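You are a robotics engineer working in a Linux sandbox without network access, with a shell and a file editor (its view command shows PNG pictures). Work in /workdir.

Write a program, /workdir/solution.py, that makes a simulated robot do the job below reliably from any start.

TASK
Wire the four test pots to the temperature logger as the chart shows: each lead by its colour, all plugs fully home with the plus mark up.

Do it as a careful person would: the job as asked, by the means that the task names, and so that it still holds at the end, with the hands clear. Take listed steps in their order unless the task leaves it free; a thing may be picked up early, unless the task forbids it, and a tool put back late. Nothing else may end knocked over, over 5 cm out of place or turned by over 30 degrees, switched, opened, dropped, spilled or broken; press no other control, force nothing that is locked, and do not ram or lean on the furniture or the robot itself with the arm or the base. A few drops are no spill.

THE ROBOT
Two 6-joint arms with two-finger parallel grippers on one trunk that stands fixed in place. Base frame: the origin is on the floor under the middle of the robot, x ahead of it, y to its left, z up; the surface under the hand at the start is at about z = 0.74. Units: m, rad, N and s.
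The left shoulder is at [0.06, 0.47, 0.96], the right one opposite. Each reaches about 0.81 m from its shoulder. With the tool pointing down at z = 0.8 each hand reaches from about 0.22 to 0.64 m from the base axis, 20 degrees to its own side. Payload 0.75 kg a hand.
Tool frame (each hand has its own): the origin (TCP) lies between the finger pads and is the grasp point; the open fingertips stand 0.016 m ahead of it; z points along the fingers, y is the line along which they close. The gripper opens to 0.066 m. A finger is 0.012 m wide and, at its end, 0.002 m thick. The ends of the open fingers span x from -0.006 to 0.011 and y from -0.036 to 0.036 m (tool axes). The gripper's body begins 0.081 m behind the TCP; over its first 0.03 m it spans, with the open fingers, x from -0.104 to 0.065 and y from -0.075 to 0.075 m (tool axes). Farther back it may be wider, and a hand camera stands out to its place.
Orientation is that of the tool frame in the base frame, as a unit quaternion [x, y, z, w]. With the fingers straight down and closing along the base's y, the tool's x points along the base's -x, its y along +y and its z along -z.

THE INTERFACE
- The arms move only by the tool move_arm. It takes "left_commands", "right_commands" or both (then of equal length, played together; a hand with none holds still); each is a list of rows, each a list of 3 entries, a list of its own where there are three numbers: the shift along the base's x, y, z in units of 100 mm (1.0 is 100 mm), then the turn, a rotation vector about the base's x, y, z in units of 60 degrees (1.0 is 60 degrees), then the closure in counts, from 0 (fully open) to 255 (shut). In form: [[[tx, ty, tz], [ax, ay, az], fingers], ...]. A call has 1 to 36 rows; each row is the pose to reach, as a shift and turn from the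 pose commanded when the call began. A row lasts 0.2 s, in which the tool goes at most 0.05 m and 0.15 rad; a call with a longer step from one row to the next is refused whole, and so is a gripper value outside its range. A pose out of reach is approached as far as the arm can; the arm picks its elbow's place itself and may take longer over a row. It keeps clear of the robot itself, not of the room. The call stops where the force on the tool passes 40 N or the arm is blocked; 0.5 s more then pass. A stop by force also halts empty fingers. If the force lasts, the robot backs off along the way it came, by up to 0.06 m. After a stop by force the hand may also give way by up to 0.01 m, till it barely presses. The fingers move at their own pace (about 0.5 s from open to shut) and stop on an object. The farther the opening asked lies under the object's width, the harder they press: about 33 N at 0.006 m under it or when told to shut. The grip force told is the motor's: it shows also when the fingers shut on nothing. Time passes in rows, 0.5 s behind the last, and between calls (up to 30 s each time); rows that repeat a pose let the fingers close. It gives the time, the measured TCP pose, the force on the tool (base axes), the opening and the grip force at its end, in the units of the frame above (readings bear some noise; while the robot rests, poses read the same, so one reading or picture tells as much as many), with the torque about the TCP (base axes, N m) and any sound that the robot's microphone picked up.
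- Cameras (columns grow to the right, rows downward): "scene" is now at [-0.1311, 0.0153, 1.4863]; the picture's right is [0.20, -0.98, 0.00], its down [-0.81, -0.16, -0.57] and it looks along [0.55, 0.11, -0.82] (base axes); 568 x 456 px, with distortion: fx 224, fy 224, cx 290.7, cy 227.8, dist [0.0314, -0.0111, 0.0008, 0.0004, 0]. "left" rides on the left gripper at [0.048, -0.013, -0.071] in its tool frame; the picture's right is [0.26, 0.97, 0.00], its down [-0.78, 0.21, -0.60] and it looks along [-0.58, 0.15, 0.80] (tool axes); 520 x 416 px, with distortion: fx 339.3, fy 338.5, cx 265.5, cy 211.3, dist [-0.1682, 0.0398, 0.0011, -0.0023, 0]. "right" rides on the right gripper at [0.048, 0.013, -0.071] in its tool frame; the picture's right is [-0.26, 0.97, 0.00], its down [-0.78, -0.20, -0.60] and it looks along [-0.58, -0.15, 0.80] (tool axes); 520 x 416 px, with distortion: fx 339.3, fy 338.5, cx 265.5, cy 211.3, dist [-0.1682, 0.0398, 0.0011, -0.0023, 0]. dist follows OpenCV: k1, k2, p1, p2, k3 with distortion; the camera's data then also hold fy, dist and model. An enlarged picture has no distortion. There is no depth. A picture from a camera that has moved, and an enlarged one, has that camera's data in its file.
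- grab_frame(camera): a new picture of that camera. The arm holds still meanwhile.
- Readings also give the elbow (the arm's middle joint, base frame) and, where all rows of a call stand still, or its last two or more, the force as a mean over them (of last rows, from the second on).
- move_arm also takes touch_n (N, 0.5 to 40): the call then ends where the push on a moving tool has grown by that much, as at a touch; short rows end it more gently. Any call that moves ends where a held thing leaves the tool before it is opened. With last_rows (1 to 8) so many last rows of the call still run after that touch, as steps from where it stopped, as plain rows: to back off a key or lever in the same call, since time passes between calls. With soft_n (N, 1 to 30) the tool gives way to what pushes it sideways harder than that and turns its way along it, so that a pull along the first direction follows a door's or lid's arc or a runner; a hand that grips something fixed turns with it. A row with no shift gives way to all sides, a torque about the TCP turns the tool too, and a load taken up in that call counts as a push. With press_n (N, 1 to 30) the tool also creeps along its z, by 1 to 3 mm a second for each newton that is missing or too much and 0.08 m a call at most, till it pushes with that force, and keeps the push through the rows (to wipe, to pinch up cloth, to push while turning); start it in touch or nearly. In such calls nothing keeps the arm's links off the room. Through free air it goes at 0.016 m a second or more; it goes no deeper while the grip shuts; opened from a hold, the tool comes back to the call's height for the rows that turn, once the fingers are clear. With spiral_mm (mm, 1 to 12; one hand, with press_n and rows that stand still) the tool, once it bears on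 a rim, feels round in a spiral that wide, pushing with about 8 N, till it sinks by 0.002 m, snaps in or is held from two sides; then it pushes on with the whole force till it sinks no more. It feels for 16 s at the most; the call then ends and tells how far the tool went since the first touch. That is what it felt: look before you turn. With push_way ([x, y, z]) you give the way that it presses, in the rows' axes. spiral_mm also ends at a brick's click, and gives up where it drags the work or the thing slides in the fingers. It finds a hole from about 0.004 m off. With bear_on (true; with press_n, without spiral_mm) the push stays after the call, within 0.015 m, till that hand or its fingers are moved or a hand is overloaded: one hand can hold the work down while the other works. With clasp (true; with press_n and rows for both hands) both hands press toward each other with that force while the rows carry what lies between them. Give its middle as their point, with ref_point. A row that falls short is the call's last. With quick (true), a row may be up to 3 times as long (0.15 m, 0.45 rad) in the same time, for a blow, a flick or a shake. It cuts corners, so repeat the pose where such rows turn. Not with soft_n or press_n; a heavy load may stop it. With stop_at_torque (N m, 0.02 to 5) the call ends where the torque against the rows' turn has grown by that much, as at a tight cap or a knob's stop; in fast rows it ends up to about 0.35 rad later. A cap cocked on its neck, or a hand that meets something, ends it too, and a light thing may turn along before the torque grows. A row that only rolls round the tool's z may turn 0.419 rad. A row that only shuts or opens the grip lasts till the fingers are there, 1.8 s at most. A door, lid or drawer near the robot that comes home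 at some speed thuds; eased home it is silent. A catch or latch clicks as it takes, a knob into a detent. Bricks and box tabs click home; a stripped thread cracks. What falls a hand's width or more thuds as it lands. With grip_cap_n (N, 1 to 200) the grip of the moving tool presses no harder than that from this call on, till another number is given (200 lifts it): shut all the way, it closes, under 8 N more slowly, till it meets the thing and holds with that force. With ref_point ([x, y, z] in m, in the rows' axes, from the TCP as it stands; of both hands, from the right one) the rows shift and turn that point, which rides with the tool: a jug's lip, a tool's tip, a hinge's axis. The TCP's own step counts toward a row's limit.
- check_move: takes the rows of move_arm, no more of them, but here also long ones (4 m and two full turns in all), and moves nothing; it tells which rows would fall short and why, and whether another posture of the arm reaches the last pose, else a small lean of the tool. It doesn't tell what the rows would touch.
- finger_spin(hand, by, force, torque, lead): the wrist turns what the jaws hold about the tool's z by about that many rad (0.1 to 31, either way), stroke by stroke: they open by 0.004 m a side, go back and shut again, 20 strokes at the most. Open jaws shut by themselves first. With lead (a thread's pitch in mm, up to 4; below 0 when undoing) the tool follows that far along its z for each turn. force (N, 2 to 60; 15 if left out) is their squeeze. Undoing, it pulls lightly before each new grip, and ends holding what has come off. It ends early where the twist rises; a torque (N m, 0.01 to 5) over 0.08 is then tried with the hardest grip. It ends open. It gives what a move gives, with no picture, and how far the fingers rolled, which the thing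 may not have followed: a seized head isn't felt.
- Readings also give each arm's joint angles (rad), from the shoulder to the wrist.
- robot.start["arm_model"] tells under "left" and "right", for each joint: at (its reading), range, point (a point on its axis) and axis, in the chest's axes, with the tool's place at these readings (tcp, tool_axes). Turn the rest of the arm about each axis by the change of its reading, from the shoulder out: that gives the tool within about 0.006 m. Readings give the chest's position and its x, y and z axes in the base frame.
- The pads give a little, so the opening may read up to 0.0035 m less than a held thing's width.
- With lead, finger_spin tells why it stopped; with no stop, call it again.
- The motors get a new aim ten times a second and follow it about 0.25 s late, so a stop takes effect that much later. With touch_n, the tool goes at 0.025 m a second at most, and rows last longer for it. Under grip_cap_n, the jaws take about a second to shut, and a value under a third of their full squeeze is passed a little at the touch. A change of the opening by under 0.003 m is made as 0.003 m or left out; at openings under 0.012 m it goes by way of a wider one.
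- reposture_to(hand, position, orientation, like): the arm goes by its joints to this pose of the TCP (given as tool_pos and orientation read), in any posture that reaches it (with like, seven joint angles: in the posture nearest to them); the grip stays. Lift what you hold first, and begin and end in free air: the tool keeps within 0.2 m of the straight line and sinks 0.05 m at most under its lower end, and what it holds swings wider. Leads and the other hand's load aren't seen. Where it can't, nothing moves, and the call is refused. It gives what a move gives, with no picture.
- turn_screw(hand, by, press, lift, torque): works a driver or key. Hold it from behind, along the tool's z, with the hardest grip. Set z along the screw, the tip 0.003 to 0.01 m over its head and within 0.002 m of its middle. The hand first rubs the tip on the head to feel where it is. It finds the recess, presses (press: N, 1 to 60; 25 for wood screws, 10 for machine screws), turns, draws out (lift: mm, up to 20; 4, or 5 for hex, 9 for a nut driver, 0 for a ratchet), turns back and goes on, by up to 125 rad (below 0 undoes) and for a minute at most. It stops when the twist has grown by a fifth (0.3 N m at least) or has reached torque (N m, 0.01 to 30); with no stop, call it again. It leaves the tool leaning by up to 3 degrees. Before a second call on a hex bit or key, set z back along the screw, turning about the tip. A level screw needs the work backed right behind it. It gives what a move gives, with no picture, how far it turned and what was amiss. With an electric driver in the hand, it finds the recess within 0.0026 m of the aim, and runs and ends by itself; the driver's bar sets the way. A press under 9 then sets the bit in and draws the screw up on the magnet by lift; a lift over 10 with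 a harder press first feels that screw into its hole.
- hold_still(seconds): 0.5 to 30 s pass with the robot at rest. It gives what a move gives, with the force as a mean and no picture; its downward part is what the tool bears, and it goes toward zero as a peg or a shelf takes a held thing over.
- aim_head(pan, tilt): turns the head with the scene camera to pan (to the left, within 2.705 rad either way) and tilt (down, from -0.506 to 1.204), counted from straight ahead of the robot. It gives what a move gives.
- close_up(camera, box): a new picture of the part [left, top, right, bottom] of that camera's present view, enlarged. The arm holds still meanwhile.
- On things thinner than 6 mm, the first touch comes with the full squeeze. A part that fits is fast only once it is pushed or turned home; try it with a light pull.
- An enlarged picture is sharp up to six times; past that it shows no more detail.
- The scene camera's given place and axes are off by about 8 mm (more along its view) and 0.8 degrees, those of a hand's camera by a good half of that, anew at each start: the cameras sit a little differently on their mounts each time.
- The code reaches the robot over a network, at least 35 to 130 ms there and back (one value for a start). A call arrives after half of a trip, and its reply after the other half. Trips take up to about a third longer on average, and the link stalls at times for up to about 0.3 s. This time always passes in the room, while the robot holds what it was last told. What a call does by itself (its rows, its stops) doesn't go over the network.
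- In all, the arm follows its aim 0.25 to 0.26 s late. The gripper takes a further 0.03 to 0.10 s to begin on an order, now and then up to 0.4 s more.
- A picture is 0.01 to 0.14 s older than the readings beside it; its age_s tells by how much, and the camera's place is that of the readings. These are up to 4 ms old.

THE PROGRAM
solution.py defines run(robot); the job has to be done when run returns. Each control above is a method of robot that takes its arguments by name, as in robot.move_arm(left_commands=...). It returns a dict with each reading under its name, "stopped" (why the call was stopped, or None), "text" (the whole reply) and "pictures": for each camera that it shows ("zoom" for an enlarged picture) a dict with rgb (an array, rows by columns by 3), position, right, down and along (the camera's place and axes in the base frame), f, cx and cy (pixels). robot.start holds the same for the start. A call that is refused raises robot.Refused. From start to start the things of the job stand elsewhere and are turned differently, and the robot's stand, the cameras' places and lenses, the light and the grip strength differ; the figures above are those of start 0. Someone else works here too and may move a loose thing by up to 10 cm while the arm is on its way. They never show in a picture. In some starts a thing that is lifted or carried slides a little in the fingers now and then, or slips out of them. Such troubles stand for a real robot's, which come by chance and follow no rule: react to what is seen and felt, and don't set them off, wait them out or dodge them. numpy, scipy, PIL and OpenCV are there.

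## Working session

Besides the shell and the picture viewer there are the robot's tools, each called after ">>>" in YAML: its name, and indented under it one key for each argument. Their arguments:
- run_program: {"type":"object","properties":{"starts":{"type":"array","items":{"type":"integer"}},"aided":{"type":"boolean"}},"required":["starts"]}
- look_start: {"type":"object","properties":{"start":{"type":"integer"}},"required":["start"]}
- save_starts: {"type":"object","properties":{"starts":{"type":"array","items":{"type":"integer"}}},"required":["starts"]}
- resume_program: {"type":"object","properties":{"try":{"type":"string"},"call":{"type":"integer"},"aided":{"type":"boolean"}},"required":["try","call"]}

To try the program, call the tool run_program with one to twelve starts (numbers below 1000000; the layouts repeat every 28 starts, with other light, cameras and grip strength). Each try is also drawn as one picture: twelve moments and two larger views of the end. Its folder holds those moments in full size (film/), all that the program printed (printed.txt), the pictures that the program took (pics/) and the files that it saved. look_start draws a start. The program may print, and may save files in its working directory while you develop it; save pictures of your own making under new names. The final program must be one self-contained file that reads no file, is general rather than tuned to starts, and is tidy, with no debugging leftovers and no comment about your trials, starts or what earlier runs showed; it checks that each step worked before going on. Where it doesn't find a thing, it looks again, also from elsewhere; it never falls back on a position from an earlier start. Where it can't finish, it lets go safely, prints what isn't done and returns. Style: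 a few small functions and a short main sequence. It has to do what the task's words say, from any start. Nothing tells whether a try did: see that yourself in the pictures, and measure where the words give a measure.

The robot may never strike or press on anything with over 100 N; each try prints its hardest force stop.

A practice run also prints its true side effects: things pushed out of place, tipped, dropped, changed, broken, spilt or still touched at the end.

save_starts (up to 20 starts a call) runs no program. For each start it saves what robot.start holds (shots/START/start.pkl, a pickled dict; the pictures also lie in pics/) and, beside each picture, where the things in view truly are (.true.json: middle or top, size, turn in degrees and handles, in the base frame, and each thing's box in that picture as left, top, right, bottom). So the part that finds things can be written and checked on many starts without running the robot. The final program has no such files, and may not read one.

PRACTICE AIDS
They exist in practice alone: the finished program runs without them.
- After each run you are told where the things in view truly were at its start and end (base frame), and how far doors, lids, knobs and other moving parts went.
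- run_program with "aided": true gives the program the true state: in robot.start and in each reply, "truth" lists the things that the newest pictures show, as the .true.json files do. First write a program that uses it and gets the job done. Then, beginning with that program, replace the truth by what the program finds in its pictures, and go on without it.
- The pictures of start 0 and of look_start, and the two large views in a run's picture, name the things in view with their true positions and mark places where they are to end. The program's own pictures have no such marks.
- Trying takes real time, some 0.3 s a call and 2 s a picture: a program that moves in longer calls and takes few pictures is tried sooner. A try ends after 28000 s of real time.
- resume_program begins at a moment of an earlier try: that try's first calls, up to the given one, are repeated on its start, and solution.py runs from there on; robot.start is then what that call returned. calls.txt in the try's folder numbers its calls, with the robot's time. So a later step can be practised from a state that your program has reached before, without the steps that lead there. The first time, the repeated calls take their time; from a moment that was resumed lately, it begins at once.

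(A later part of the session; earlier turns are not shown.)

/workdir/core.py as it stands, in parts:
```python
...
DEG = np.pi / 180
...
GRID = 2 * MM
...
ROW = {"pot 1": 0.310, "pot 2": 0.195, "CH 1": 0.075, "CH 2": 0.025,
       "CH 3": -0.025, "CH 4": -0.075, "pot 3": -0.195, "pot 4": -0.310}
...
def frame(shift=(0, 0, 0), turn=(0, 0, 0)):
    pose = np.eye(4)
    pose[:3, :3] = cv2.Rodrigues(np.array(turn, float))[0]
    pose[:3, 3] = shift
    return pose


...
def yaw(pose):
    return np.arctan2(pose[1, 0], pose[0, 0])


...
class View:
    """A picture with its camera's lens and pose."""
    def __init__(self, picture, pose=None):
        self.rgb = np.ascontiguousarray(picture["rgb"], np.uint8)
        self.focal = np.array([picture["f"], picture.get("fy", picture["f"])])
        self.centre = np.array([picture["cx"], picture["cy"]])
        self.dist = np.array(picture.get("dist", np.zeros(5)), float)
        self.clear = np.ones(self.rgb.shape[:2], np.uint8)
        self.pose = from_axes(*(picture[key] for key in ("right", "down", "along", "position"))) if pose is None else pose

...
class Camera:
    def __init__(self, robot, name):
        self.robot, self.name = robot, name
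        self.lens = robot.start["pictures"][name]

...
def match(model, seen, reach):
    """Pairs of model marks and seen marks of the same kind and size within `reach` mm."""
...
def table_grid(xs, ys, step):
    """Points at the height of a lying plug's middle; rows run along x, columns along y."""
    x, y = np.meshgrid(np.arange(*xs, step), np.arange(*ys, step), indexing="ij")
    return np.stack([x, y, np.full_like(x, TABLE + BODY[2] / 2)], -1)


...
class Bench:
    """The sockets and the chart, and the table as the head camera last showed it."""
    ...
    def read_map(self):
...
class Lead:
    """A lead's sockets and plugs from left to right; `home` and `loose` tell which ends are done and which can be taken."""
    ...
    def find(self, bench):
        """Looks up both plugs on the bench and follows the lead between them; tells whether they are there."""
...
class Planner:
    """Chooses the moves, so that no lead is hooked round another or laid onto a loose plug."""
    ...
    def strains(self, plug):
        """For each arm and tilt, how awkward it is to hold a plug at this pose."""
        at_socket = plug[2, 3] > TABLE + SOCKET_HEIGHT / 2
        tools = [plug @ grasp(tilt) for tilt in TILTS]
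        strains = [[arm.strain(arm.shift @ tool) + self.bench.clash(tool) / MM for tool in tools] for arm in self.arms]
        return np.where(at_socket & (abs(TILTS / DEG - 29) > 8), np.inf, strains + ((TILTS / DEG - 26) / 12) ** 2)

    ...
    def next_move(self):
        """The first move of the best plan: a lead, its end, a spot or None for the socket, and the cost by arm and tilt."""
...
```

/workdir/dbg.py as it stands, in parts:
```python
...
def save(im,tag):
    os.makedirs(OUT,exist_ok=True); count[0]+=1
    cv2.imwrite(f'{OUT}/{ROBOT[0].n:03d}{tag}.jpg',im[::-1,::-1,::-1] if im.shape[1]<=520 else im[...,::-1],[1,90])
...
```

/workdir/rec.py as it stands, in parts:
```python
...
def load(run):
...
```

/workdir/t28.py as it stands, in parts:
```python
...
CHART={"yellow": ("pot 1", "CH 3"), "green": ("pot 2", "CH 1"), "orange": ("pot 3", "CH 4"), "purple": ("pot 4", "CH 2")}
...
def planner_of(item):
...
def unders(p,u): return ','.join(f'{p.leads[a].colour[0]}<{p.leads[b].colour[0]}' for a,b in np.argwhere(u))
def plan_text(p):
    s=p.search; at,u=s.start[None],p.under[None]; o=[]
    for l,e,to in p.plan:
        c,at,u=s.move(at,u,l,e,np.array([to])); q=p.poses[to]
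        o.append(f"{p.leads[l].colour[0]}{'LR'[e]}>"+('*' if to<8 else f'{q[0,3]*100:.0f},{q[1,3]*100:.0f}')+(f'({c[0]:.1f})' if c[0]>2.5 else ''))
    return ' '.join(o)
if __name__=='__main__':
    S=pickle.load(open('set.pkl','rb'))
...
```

View /workdir/v/a.png

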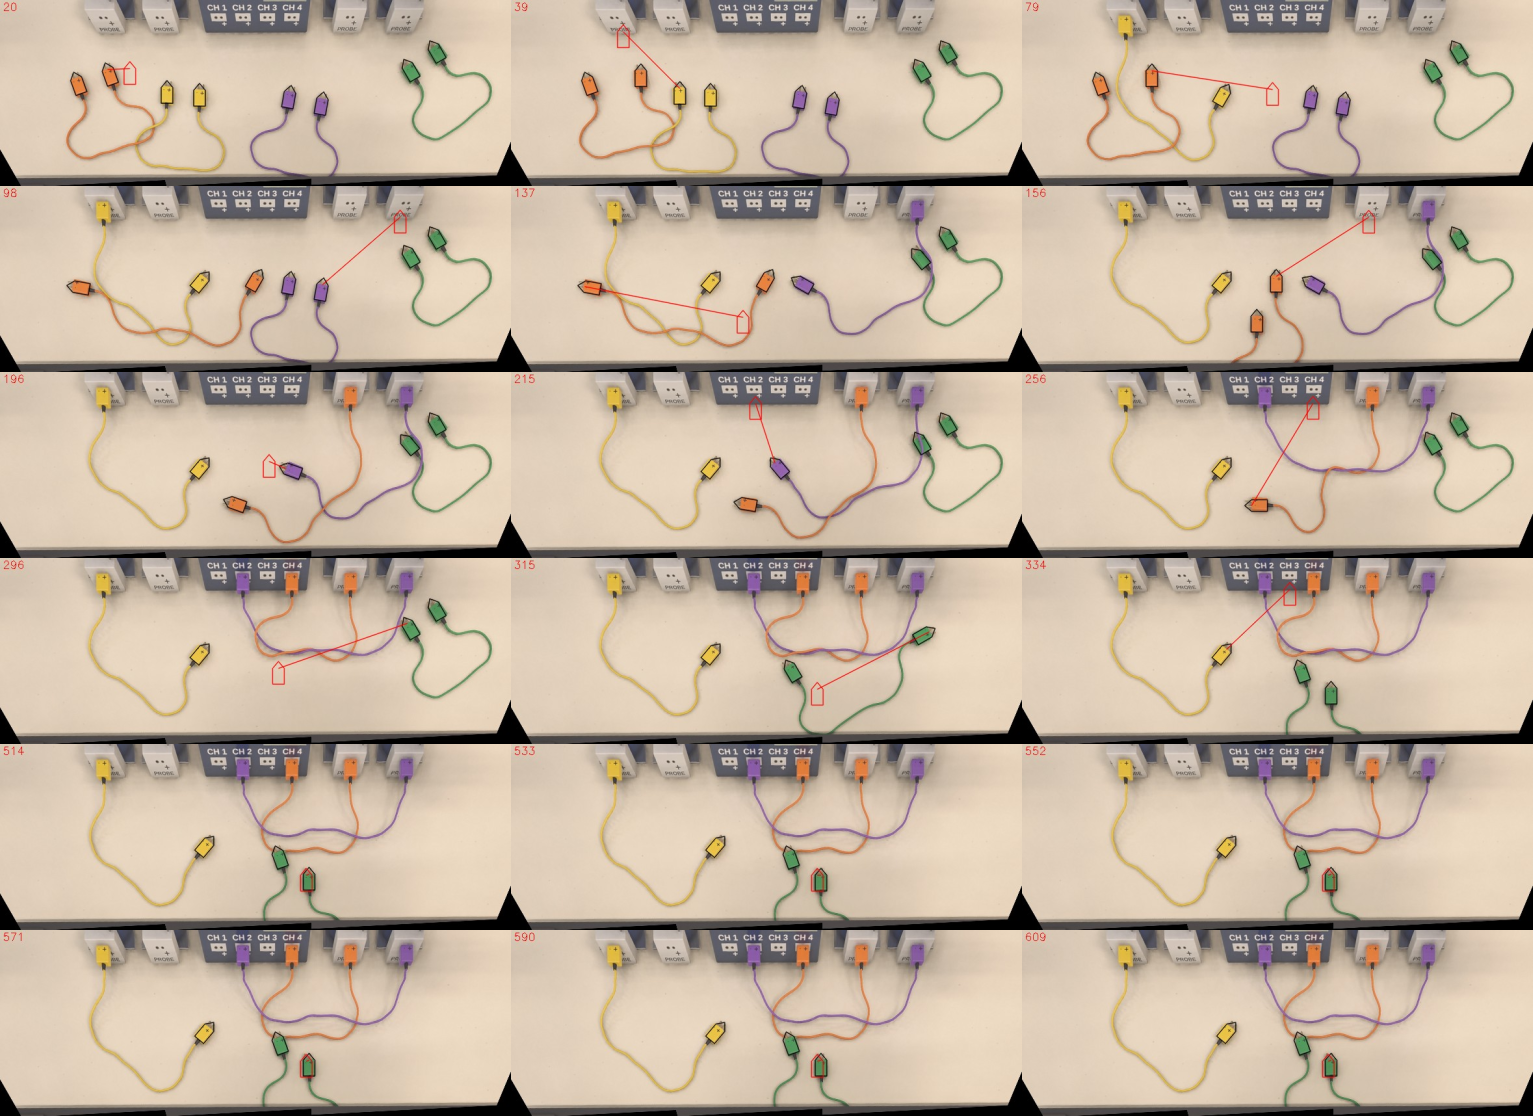

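```bash
cd /workdir; awk -F'[# ]' '$2>=334 && $2<=440' runs/026_start65/log.txt | cut -c1-150 | grep -v PLAN | head -64; cat > t29.py <<'EOF'
from t28 import *
S=pickle.load(open('runs/026_start69/surveys.pkl','rb'))
p=planner_of(S[0]); p.next_move(); s=p.search
for l in p.leads: print(l.colour,[(e[:2,3].round(3).tolist(),round(yaw(e)/DEG),p.strains(e).min(1).round(1).tolist()) for e in l.ends],l.loose,[p.strains(e).min(1).round(1).tolist() for e in l.goals])
print(p.bench.row[:2,3],unders(p,p.under),len(p.spots),len(s.shapes.touch),s.ahead[range(4),s.start[:,0],s.start[:,1]], s.effort[8:16].min(1),np.argwhere(s.lifters)); print(plan_text(p))
EOF
OMP_NUM_THREADS=1 python3 t29.py
```

```text
#334 MOVE yellow CH 3 from [403. 159.] -40 to socket
#334  pick left yellow 36 tip 1.0
#336    plug [ 2.7  1.1 -3.6] 2 q [2.22, 1.04, -0.08]
#338    plug [-0.5  0.7 -0.5] 0 q [2.15, 0.88, -0.11]
#341    plug [-0.5  0.6 -0.2] 0 q [2.16, 0.61, -0.16]
#344   held [-1.5  0.3 -0.5] [-0.3  0.1 -0.5] gap 0.0239
#344  plug_in CH 3
#347    sock 6 [-4.1  2.4 -2.5] [ 0.9 -3.6 -1. ] at [-86.8 -17.2  -3.1] [0.5 3.  0.7]
#349    holes [2.8 1.3 2. ] at [-62.5  -1.2  -7.9] [0.3 0.3 0.4]
#351    holes [ 1.3 -1.   0.8] at [-41.5  -1.8   4. ] [-0.4  0.2 -0.3]
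#353    holes [0.2 0.1 0.5] at [-30.    0.9  -1.7] [ 0.2  0.1 -0.1]
#355    holes [-0.4 -0.9  0.5] at [-20.9   1.2   0.2] [0.3 0.2 0.1]
#364   entered [-12.   -0.3   0.1] [0.4 0.2 0.4] [-16.7  20.4   6.6] held [-1.8  0.3 -0.5] [-0.2  0.2 -0.6] q [0.98, -0.69, 0.9]
#365    push 3.5 [-10.8   0.1   0. ] [ 0.3 -0.1  0.7] [-3.8 -2.4  5.2] 
#366    push 7.0 [-9.5  0.3 -0.3] [ 0.1 -0.3  0.5] [-12.8   4.4   5. ] 
#367    push 10.5 [-8.9  0.6 -0.1] [ 0.2 -0.3  0.2] [-23.2  14.5   5.4] 
#368    push 14.0 [-7.   0.7 -0.1] [-0.2 -0.2  0.3] [-21.1   6.3   2.5] 
#369    push 17.5 [-6.2  0.7 -0.1] [-0.3 -0.2  0.4] [-29.5  10.4   3.2] 
#370    push 19.8 [-5.8  0.7 -0. ] [-0.4 -0.4  0.2] [-34.5  15.7   4.1] 
#371 send FAILED the left arm stopped in row 2 (left hand): the force on the tool passed its limit at 40 N (the readings are from after the stop); the
#371 push FAILED the left arm stopped in row 2 (left hand): the force on the tool passed its limit at 40 N (the readings are from after the stop); the
#371   draw_out
#372    push -1.0 [-6.4 -0.1  0.7] [-0.5 -0.2  0.2] [ 13.4 -14.5  -3.3] 
#373    push -3.0 [-6.5 -0.1  0.9] [-0.6 -0.4 -0. ] [ 14.  -12.   -4.3] 
#374    push -5.0 [-6.6 -0.2  0.9] [-0.5 -0.3 -0.2] [13.4 -6.5 -4.4] 
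#375    push -7.0 [-6.6  0.   0.9] [-0.4 -0.4 -0.2] [ 20.  -14.5  -5.3] 
#376    push -9.0 [-10.9  -0.4   0.8] [-0.1  0.1  0.1] [10.9 -6.   0.5] 
#377    push -11.0 [-35.8 -15.1  -7. ] [ 0.1  1.2 -1.9] [  7.7 -12.5  -3.7] 
#380    holes [ 0.   1.2 -0.7] at [-42.1   1.2  -6.1] [ 0.8 -0.4 -0.3]
#382    holes [-0.1 -1.   0.3] at [-30.8   0.5   4.3] [-0.4 -0.   0.1]
#384    holes none at [-22.3  -1.2   6.2] [-0.3  0.1  0.2]
#394   entered [-12.2  -0.9  -0.1] [-0.3  0.4  0.3] [-15.1  16.5   5.5] held [-1.8  0.4 -0.4] [-0.3 -0.2 -0.3] q [0.99, -0.67, 0.88]
#395    push 3.5 [-12.   -0.9  -0.6] [-0.4  0.1  0.3] [-7.1 -1.3  5.6] 
#396    push 7.0 [-11.9  -0.7  -0.6] [-0.1  0.2 -0.1] [-13.4   1.7   6.6] 
#397    push 10.5 [-8.5  0.5 -0.3] [-0.5 -0.2  0.1] [-15.1   2.7   2.7] 
#398    push 14.0 [-6.3  0.4 -0.1] [-0.5 -0.2  0.1] [-24.5  11.8   4.3] 
#399    push 17.5 [-5.8  0.5 -0. ] [-0.5 -0.2  0.2] [-33.7  14.5   5.5] 
#400    push 17.0 [-5.7  0.5 -0.1] [-0.4 -0.2  0.3] [-32.4  12.4   4.3] 
#401 send FAILED the left arm stopped in row 2 (left hand): the force on the tool passed its limit at 40 N (the readings are from after the stop); the
#401 push FAILED the left arm stopped in row 2 (left hand): the force on the tool passed its limit at 40 N (the readings are from after the stop); the
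#401   draw_out
#402    push -1.0 [-6.  -0.6  1. ] [-0.9 -0.3  0.5] [ 10.8 -11.3  -2.4] 
#403    push -3.0 [-6.1 -0.6  1. ] [-0.7 -0.3  0.4] [ 13.9 -13.2  -3.2] 
#404    push -5.0 [-6.3 -0.5  1. ] [-0.5 -0.4  0.3] [13.9 -9.5 -4.2] 
#405    push -7.0 [-6.3 -0.4  1.2] [-0.5 -0.4  0.2] [17.7 -8.9 -4.1] 
#406    push -9.0 [-8.1 -0.5  1.1] [-0.3 -0.3 -0.5] [ 16.8 -11.3  -1.1] 
#407    push -11.0 [-32.4 -17.4  -1.6] [-0.1  0.7 -2.4] [ 3.3 -4.5 -1.5] 
#410    holes [ 0.1  0.9 -0.1] at [-42.5   2.9  -6.6] [ 0.7 -0.6 -0.7]
#412    holes [-0.2 -1.1  0. ] at [-30.3  -0.3   4.9] [-0.2  0.1  0.1]
#414    holes [-0.1 -0.3  0.7] at [-23.2  -1.2   0.2] [-0.3  0.3  0.1]
#424   entered [-12.5  -0.5   0.2] [-0.1  0.7  0.2] [-18.2  20.2   7.8] held [-1.8  0.4 -0.3] [-0.5 -0.7 -0.2] q [0.98, -0.65, 0.9]
#425    push 3.5 [-12.3  -0.3   0.3] [0.1 0.5 0.1] [-7.2 -0.8  5. ] 
#426    push 7.0 [-10.2   0.4   1.1] [ 0.1  0.1 -0.1] [-13.6   7.3   4.1] 
#427    push 10.5 [-8.9  0.6  1.2] [ 0.3 -0.  -0.2] [-20.9  11.1   3.7] 
#428    push 14.0 [-7.6  0.8  1.3] [ 0.  -0.  -0.1] [-22.6   7.1   3.5] 
#429    push 17.5 [-6.1  0.9  1. ] [0.1 0.  0.2] [-32.9  14.7   4.9] 
#430    push 17.3 [-6.   0.8  1. ] [0.  0.  0.2] [-30.4  11.5   5.5] 
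#431    push 18.8 [-5.8  0.8  0.9] [0.1 0.  0.3] [-33.9  13.6   5.5] 
#432 send FAILED the left arm stopped in row 2 (left hand): the force on the tool passed its limit at 40 N (the readings are from after the stop); the
#432 push FAILED the left arm stopped in row 2 (left hand): the force on the tool passed its limit at 40 N (the readings are from after the stop); the
#432   draw_out
#433    push -1.0 [-6.   0.2  0.8] [-0.2 -0.3  0.5] [ 7.6 -8.7 -2.5] 
#434    push -3.0 [-6.  -0.1  0.8] [-0.4 -0.1  0.3] [ 13.  -13.9  -1.9] 
#435    push -5.0 [-6.3 -0.1  0.8] [-0.1 -0.4  0.1] [10.5 -3.2 -2.6] 
yellow [([0.448, 0.23], -20, [0.4, inf]), ([0.409, 0.171], -30, [0.4, inf])] [0, 1] [[0.0, inf], [4.8, 1.9]]
green [([0.385, -0.277], -30, [inf, 0.0]), ([0.347, -0.335], -30, [inf, 0.0])] [0, 1] [[0.0, inf], [0.0, inf]]
orange [([0.469, 0.441], -10, [0.7, inf]), ([0.449, 0.376], 0, [0.4, inf])] [0, 1] [[inf, 0.0], [inf, 0.0]]
purple [([0.434, -0.138], -20, [inf, 0.0]), ([0.416, -0.206], -20, [inf, 0.0])] [0, 1] [[0.4, inf], [inf, 0.0]]
[0.52332432 0.01356085] y<o,g<p,o<y,p<g 100 3227 [2.98606037 5.03777487 7.02550666 3.33994443] [1.07611771 1.0777336  1.01067971 1.01287739 1.1641575  1.10434593
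 1.01004962 1.01136127] [[13  0]]
```

```bash
cd /workdir; cat > snaps.py <<'EOF'
import re,sys,glob
for f in sorted(sum((glob.glob(f'runs/{p}*/log.txt') for p in sys.argv[1:]),[])):
    o=[]; 
    for l in open(f):
        if ' pick ' in l and 'FAILED' not in l: w=l.split(); arm=w[2][0]; tilt=w[4]
        elif 'plug_in' in l and 'FAILED' not in l: name=l.split('plug_in')[1].strip().replace(' ',''); n=0; stops=0
        elif 'entered' in l: n+=1; F0=re.findall(r'\[(.*?)\]',l)[2].split(); last=None
        elif 'push FAILED' in l: stops+=1
        elif ' push ' in l:
            if 'snap' in l: o.append(f"{name}{arm}{tilt}:{l.split()[2]}"+(f'/{last}' if last else '')+(f' x{n}' if n>1 else '')+(f' STOP{stops}' if stops else ''))
            else: v=[float(x) for x in re.findall(r'\[(.*?)\]',l)[2].split()]; last=round(sum(x*x for x in v)**.5)
        elif 'plug_in FAILED' in l: o.append(f'{name}{arm}{tilt}:FAIL x{n} STOP{stops}')
    print(f.split('/')[1],' | '.join(o))
EOF
python3 snaps.py 019 020 026
```

```text
019_start40 CH3l36:17.5/24 | pot1l26:24.4/34 x3 | CH2l36:17.5/21 x3 | pot4r26:14.0/25 | pot2l22:21.0/22 x4 | CH1l26:17.5/24
019_start50 CH3l36:17.0/30 | pot1l26:23.7/35 | CH2l36:14.0/23 | pot4r26:17.5/20 | pot2l22:14.0/17 x2 | CH1l26:17.5/21 x2 | pot3r22:17.5/19 x2 | CH4r30:17.5/24
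020_start30 CH3l36:14.0/27 | pot1l26:14.0/22
020_start31 CH3l36:21.0/23 x2
020_start32 pot1l26:14.0/21 | CH3l33:FAIL x0 STOP0 | CH3l30:FAIL x0 STOP0 | CH3l26:FAIL x0 STOP0
020_start35 CH3r36:14.0/27 x3 | pot1l26:21.0/20 x2 | CH2l30:17.5/18 | pot4r36:17.5/23 x2 | CH1l26:14.0/23 | pot2l22:17.5/21 x2 | pot3r22:17.5/19 | CH4r30:17.5/25 x4
020_start46 pot4r22:14.0/23 | CH2l26:17.5/23 x2
020_start54 CH3l33:14.0/27 | pot1l26:FAIL x5 STOP0 | pot1l30:14.0/23 | pot4r22:14.0/22
026_start58 CH3l36:14.0/27 | pot1l26:17.5/19 x2 | pot4r26:17.5/18
026_start59 CH2l33:17.5/22 | pot1l26:21.0/19 | pot2l26:17.5/20 | CH1l26:17.5/20 | pot4r26:14.0/16 | CH3l33:24.5/26 | pot3r26:10.5/23 | CH4r30:17.5/27
026_start62 CH2l30:14.0/21 | pot4r26:17.5/25 | CH3l36:17.5/27 | pot3r22:14.0/24 | CH4r30:17.5/29 | pot1l26:17.5/24 | pot2l26:17.5/24 | CH1l26:10.5/26
026_start65 pot1l26:17.5/19 | pot4r26:14.0/23 | pot3r30:17.5/24 | CH2l26:14.0/25 | CH4r30:17.5/22 | CH3l36:FAIL x6 STOP4
026_start68 CH3l36:16.8/30 | pot1l26:21.0/29 | CH2l36:14.0/22 | pot2l26:14.0/26 | CH1l26:14.0/26 x2 | pot4r26:17.5/18 | pot3r26:17.5/25 | CH4r30:14.0/17
026_start69 
```

```bash
cd /workdir; cat > t30.py <<'EOF'
from t28 import *
import glob,os
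core.Planner.__init__.__defaults__
def light(item):
    tag,row,tiles=item
    b=Bench.__new__(Bench); b.row=row; b.chart=CHART; b.tiles=[]
    for t in tiles:
        v=View.__new__(View); v.__dict__.update(t); b.tiles.append(v)
    b.sockets={n:row@frame((0,y,0)) for n,y in ROW.items()}
    b.grid=table_grid((0.18,row[0,3]+0.06),(-0.6,0.7),GRID); b.read_map()
    L=[Lead(b,c) for c in CHART]
    for l in L: l.home={0,1}; l.ok=l.find(b)
    return b,L
if __name__=='__main__':
  S=pickle.load(open('set.pkl','rb'))
  seqs=[S[44:59],S[83:99],S[28:37]]+[pickle.load(open(f'runs/026_start{s}/surveys.pkl','rb'))[:n] for s,n in ((58,7),(59,30),(62,30),(65,12),(68,30))]
  rows=[]
  for seq in seqs:
    last={}
    for it in seq:
        b,L=light(it)
        for l in L:
            if not l.ok: continue
            now=np.array([(*e[:2,3],yaw(e)) for e in l.ends])
            if l.colour in last:
                d=norm(now[:,:2]-last[l.colour][:,:2],axis=1)
                if d.max()>0.025:
                    for e in l.loose:
                        w=now[e,:2]-now[1-e,:2]; sg=1 if e==0 else -1
                        rows.append((int(e==d.argmax()),norm(w),sg*np.arctan2(w[1],w[0])/DEG,sg*last[l.colour][e,2]/DEG,sg*now[e,2]/DEG,d[e],norm(last[l.colour][0,:2]-last[l.colour][1,:2])))
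            last[l.colour]=now
  rows=np.array(sorted(rows)); np.save('turn.npy',rows)
  for r in rows: print('moved' if r[0] else 'stay ',f'span {r[1]:.2f} (was {r[6]:.2f}) bearing {r[2]:4.0f} heading {r[3]:4.0f}->{r[4]:4.0f}', '' if r[0] else f'shift {r[5]*1000:.0f}')
EOF
OMP_NUM_THREADS=1 python3 t30.py > o1.txt; wc -l o1.txt; python3 - <<'EOF'
import numpy as np
r=np.load('/workdir/turn.npy')
for m in (0,1):
    for lo,hi in ((0,.1),(.1,.14),(.14,.18),(.18,.22),(.22,.26),(.26,.3),(.3,.34),(.34,.45)):
        q=r[(r[:,0]==m)&(r[:,1]>=lo)&(r[:,1]<hi)]
        print('moved' if m else 'stay',lo,' '.join(f'{x[2]:.0f}:'+(f'{x[3]:.0f}>' if not m else '')+f'{x[4]:.0f}'+(f'/{x[5]*100:.0f}' if not m else '') for x in q).replace('-0','0'))
EOF
```

```text
120 o1.txt
stay 0 69:-10>-40/2 3:-40>-90/3 106:40>20/0 88:30>20/1 30:30>0/1 24:20>0/0 134:50>30/0 76:20>20/0 141:20>20/0 90:30>30/0 53:10>10/0 52:30>10/0 55:30>20/0 40:60>0/1 89:20>20/0 26:30>0/1 -161:10>10/0
stay 0.1 67:0>20/0 98:20>20/0 61:-20>0/1 132:30>30/0 102:0>0/0
stay 0.14 64:0>0/0 139:30>30/0 145:-90>20/6
stay 0.18 76:-10>10/0 90:-10>10/0 119:-10>20/0 79:30>30/0 114:20>30/0 101:20>40/1 84:-10>-10/1 113:20>30/0 114:0>30/1 114:20>30/0 80:0>20/0
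stay 0.22 114:-20>40/1 121:30>40/0 124:0>10/2 123:0>30/1 126:0>30/1 103:0>40/1 149:30>40/0 79:20>30/0 84:-20>40/1
stay 0.26 117:0>40/0 109:10>50/1 61:30>30/0 60:30>30/0 129:0>60/1 132:-20>60/2 119:-10>60/1 93:30>50/1 95:-20>60/1 116:-10>60/1 100:0>60/1 116:20>70/1
stay 0.3 135:0>70/1 130:-10>70/1 73:-20>60/9 76:-30>60/10 72:-20>60/6 76:-30>60/7 76:-10>60/9 130:0>70/1 85:-20>70/4 77:30>30/0 86:-20>70/7 121:0>70/1
stay 0.34 96:30>80/3 128:0>90/1 130:10>100/2 93:20>80/5
moved 0 111:40 177:100 74:-20 92:-10 150:0 156:-10 46:-20 104:0 39:-10 90:-10 127:0 128:0 125:0 140:0 91:0 154:0 -19:-50
moved 0.1 113:-40 82:0 119:0 48:0
moved 0.14 116:20 173:-10
moved 0.18 104:10 90:10 101:0 96:30 100:10
moved 0.22 77:20 101:20 96:20
moved 0.26 119:30 120:40 87:20 85:10 80:20
moved 0.3 107:30 104:20 108:30 104:30 104:30 114:40 95:30 103:60 94:30
moved 0.34 84:30 87:30
```

```bash
cd /workdir; awk -F'[# ]' '$2>=79 && $2<=112' runs/026_start58/log.txt | cut -c1-150 | grep -v PLAN; python3 - <<'EOF'
import rec,numpy as np
np.set_printoptions(precision=2,suppress=True,linewidth=200)
L=rec.load('026_start58')
for i in list(range(88,103)):
    n,kw,r=L[i]
    if n=='move_arm': print(i,len(kw.get('left_commands',[])),np.array(r['left_tool_pos']),np.array(r['left_joint angles']),r['stopped'],r['text'][:150].replace('\n',' ') if i in (94,95) else '')
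EOF
```

```text
#79 MOVE orange pot 3 from [346. 274.] -20 to [299. 220.]
#79  pick left orange 30 tip 1.0
#81    plug [-4.3 -5.8 -0.4] -2 q [2.64, 1.23, 0.07]
#83    plug [-3.2  1.9 -1.7] 0 q [2.51, 0.99, -0.2]
#86    plug [-0.5  1.5 -0.7] 0 q [2.52, 0.73, -0.25]
#89   held [-0.5 -0.2 -1. ] [-0.6  1.  -2.3] gap 0.0241
#91   put [-1.1  2.8  0.1] [ 0.1  0.3 -0.3] [-1.1  1.3  3.3]
#98 MOVE yellow pot 1 from [429. 201.] 30 to socket
#98  pick left yellow 26 tip 1.0
#100    plug [-3.9  3.9 -0. ] 2 q [1.76, -0.65, 0.85]
#102    plug [-0.2  0.5 -0.5] 0 q [1.73, -0.62, 0.84]
#105    plug [-0.3 -0.2  0.5] 0 q [1.73, -0.64, 0.81]
#108   held [-0.5  0.7 -0.4] [-0.6 -1.   0.4] gap 0.0238
#108  plug_in pot 1
#110    sock 8 [3.2 0.6 2.4] [ 0.2 -0.3 -0.8] at [-95.6 -17.4  -4.3] [-1.2  1.3  0.8]
#112    holes [ 1.3 -0.2 -0.9] at [-60.5  -0.6  -0.8] [-0.1  0.2  0.1]
88 1 [0.33 0.27 0.76] [ 0.73  0.35  0.    2.54  0.55 -0.34 -0.28] None 
90 23 [0.3  0.22 0.78] [ 1.13  0.37  0.    2.35  1.87 -0.59 -0.88] None 
91 5 [0.29 0.23 0.76] [ 1.11  0.41  0.    2.37  1.78 -0.55 -0.79] None 
92 2 [0.29 0.23 0.76] [ 1.11  0.41  0.    2.37  1.78 -0.55 -0.8 ] None 
93 1 [0.29 0.23 0.76] [ 1.11  0.41  0.    2.37  1.77 -0.54 -0.79] None 
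94 9 [0.29 0.23 0.83] [ 1.1   0.17  0.    2.37  2.13 -0.63 -1.21] None time_s: 145.5 left_tool_pos: [0.2935, 0.2312, 0.8302] left_orientation: [0.007, 0.96, 0.029, 0.279] left_force: [0.0, -0.5, -6.4] left_wrist_torque: [
95 21 [0.29 0.32 0.88] [ 0.59 -0.37  0.    2.79  2.18 -0.05 -1.63] None time_s: 147.8 left_tool_pos: [0.2905, 0.3244, 0.883] left_orientation: [0.012, 0.94, -0.168, 0.297] left_force: [5.8, -3.7, -0.8] left_wrist_torque: [
99 25 [0.42 0.18 0.8 ] [ 0.88  0.54  0.    1.79 -0.69  0.8   1.83] None 
101 3 [0.42 0.18 0.79] [ 0.86  0.59  0.    1.75 -0.66  0.79  1.83] None 
```

```bash
cd /workdir; cat > short.py <<'EOF'
import pickle,glob,sys,re
for f in sorted(sum((glob.glob(f'runs/{p}*/rec.pkl') for p in sys.argv[1:]),[])):
    with open(f,'rb') as h:
        i=-1
        while True:
            try: n,kw,r=pickle.load(h); i+=1
            except EOFError: break
            if n!='move_arm': continue
            extra=[l for l in r['text'].split('\n') if not re.match(r'(time_s|left_|right_|chest|head pan|heard|Picture|picture)',l) and l.strip()]
            if extra or r['stopped']: print(f.split('/')[1],i,len(list(kw.values())[0]),r['stopped'] and r['stopped'][:50],' | '.join(extra)[:330])
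EOF
python3 short.py 026 | awk '{k=$0; gsub(/[0-9]/,"",k); if(c[k]++<3) print}' | head -30
```

```text
026_start58 1 16 None left joints allow a turn about the tool's z of: [2.618, -3.316]
026_start58 3 18 None right joints allow a turn about the tool's z of: [3.316, -2.618]
026_start58 12 19 None left joints allow a turn about the tool's z of: [4.712, -1.222]
026_start58 14 19 None left joints allow a turn about the tool's z of: [2.793, -3.316]
026_start58 15 21 None right joints allow a turn about the tool's z of: [1.396, -4.538]
026_start58 17 21 None right joints allow a turn about the tool's z of: [3.142, -2.793]
026_start58 80 16 None left hand out of reach, approached as far as the arm can: row 13 (row 13: the arm can't take that pose from this posture; short by 0.023 m and 0.07 rad) | left joints allow a turn about the tool's z of: [3.665, -5.411]
026_start58 95 21 None left hand out of reach, approached as far as the arm can: row 5 (row 5: the arm can't take that pose from this posture; short by 0.007 m and 0.017 rad) | left joints allow a turn about the tool's z of: [1.571, -5.061]
026_start59 320 18 None left hand out of reach, approached as far as the arm can: row 13 (row 13: the arm can't take that pose from this posture; short by 0.016 m and 0.052 rad) | left joints allow a turn about the tool's z of: [3.316, -3.84]
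026_start65 371 2 stopped in row 2 (left hand): the force on the too left joints allow a turn about the tool's z of: [4.363, -1.571] | stops so far: 1, the hardest at 40 N | stopped in row 2 (left hand): the force on the tool passed its limit at 40 N (the readings are from after the stop); the commanded pose is now the measured one
026_start65 372 2 None left joints allow a turn about the tool's z of: [4.363, -1.571] | stops so far: 1, the hardest at 40 N
026_start65 373 2 None left joints allow a turn about the tool's z of: [4.363, -1.571] | stops so far: 1, the hardest at 40 N
026_start65 374 2 None left joints allow a turn about the tool's z of: [4.363, -1.571] | stops so far: 1, the hardest at 40 N
026_start65 401 2 stopped in row 2 (left hand): the force on the too left joints allow a turn about the tool's z of: [4.363, -1.571] | stops so far: 2, the hardest at 40 N | stopped in row 2 (left hand): the force on the tool passed its limit at 40 N (the readings are from after the stop); the commanded pose is now the measured one
026_start65 432 2 stopped in row 2 (left hand): the force on the too left joints allow a turn about the tool's z of: [4.363, -1.745] | stops so far: 3, the hardest at 40 N | stopped in row 2 (left hand): the force on the tool passed its limit at 40 N (the readings are from after the stop); the commanded pose is now the measured one
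026_start65 506 35 None left hand out of reach, approached as far as the arm can: row 31 (row 31: joint 4 at its end (1 is at the shoulder); short by 0.004 m and 0.035 rad) | left joints allow a turn about the tool's z of: [0.349, -5.934] | stops so far: 4, the hardest at 40 N
026_start65 515 19 None right joints allow a turn about the tool's z of: [1.396, -4.538] | stops so far: 4, the hardest at 40 N
026_start65 517 4 None right joints allow a turn about the tool's z of: [1.571, -4.538] | stops so far: 4, the hardest at 40 N
026_start65 519 3 None right joints allow a turn about the tool's z of: [1.571, -2.269] | stops so far: 4, the hardest at 40 N
```

```bash
cd /workdir; python3 short.py 019 020 026 | grep "out of reach" | sed 's/| .* joints allow.*//; s/None//; s/hand out of reach, approached as far as the arm can: row [0-9]* //' | cut -c1-170 | head -40; python3 - <<'EOF'
import pickle,numpy as np
s=pickle.load(open('/workdir/shots/0/start.pkl','rb')); print(np.round(s['arm_model']['left']['range'],2).tolist())
EOF
```

```text
020_start32 21 16  left (row 13: the arm can't take that pose from this posture; short by 0.019 m and 0.087 rad) 
020_start32 30 15  left (row 12: the arm can't take that pose from this posture; short by 0.027 m and 0.087 rad) 
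020_start46 285 36  right (row 16: the arm can't take that pose from this posture; short by 0.007 m and 0.017 rad) 
020_start46 286 2  right (row 1: the arm can't take that pose from this posture; short by 0.005 m and 0.035 rad) 
020_start46 295 36  right (row 16: the arm can't take that pose from this posture; short by 0.008 m and 0.017 rad) 
020_start46 305 36  right (row 15: the arm can't take that pose from this posture; short by 0.02 m and 0.035 rad) 
020_start46 306 3  right (row 1: the arm can't take that pose from this posture; short by 0.012 m and 0.07 rad) 
020_start46 315 36  right (row 15: the arm can't take that pose from this posture; short by 0.006 m and 0.017 rad) 
026_start58 80 16  left (row 13: the arm can't take that pose from this posture; short by 0.023 m and 0.07 rad) 
026_start58 95 21  left (row 5: the arm can't take that pose from this posture; short by 0.007 m and 0.017 rad) 
026_start59 320 18  left (row 13: the arm can't take that pose from this posture; short by 0.016 m and 0.052 rad) 
026_start65 506 35  left (row 31: joint 4 at its end (1 is at the shoulder); short by 0.004 m and 0.035 rad) 
[[-3.05, 3.05], [-1.82, 1.22], [0.0, 0.0], [0.03, 3.11], [-3.05, 3.05], [-1.83, 2.2], [-3.05, 3.05]]
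```

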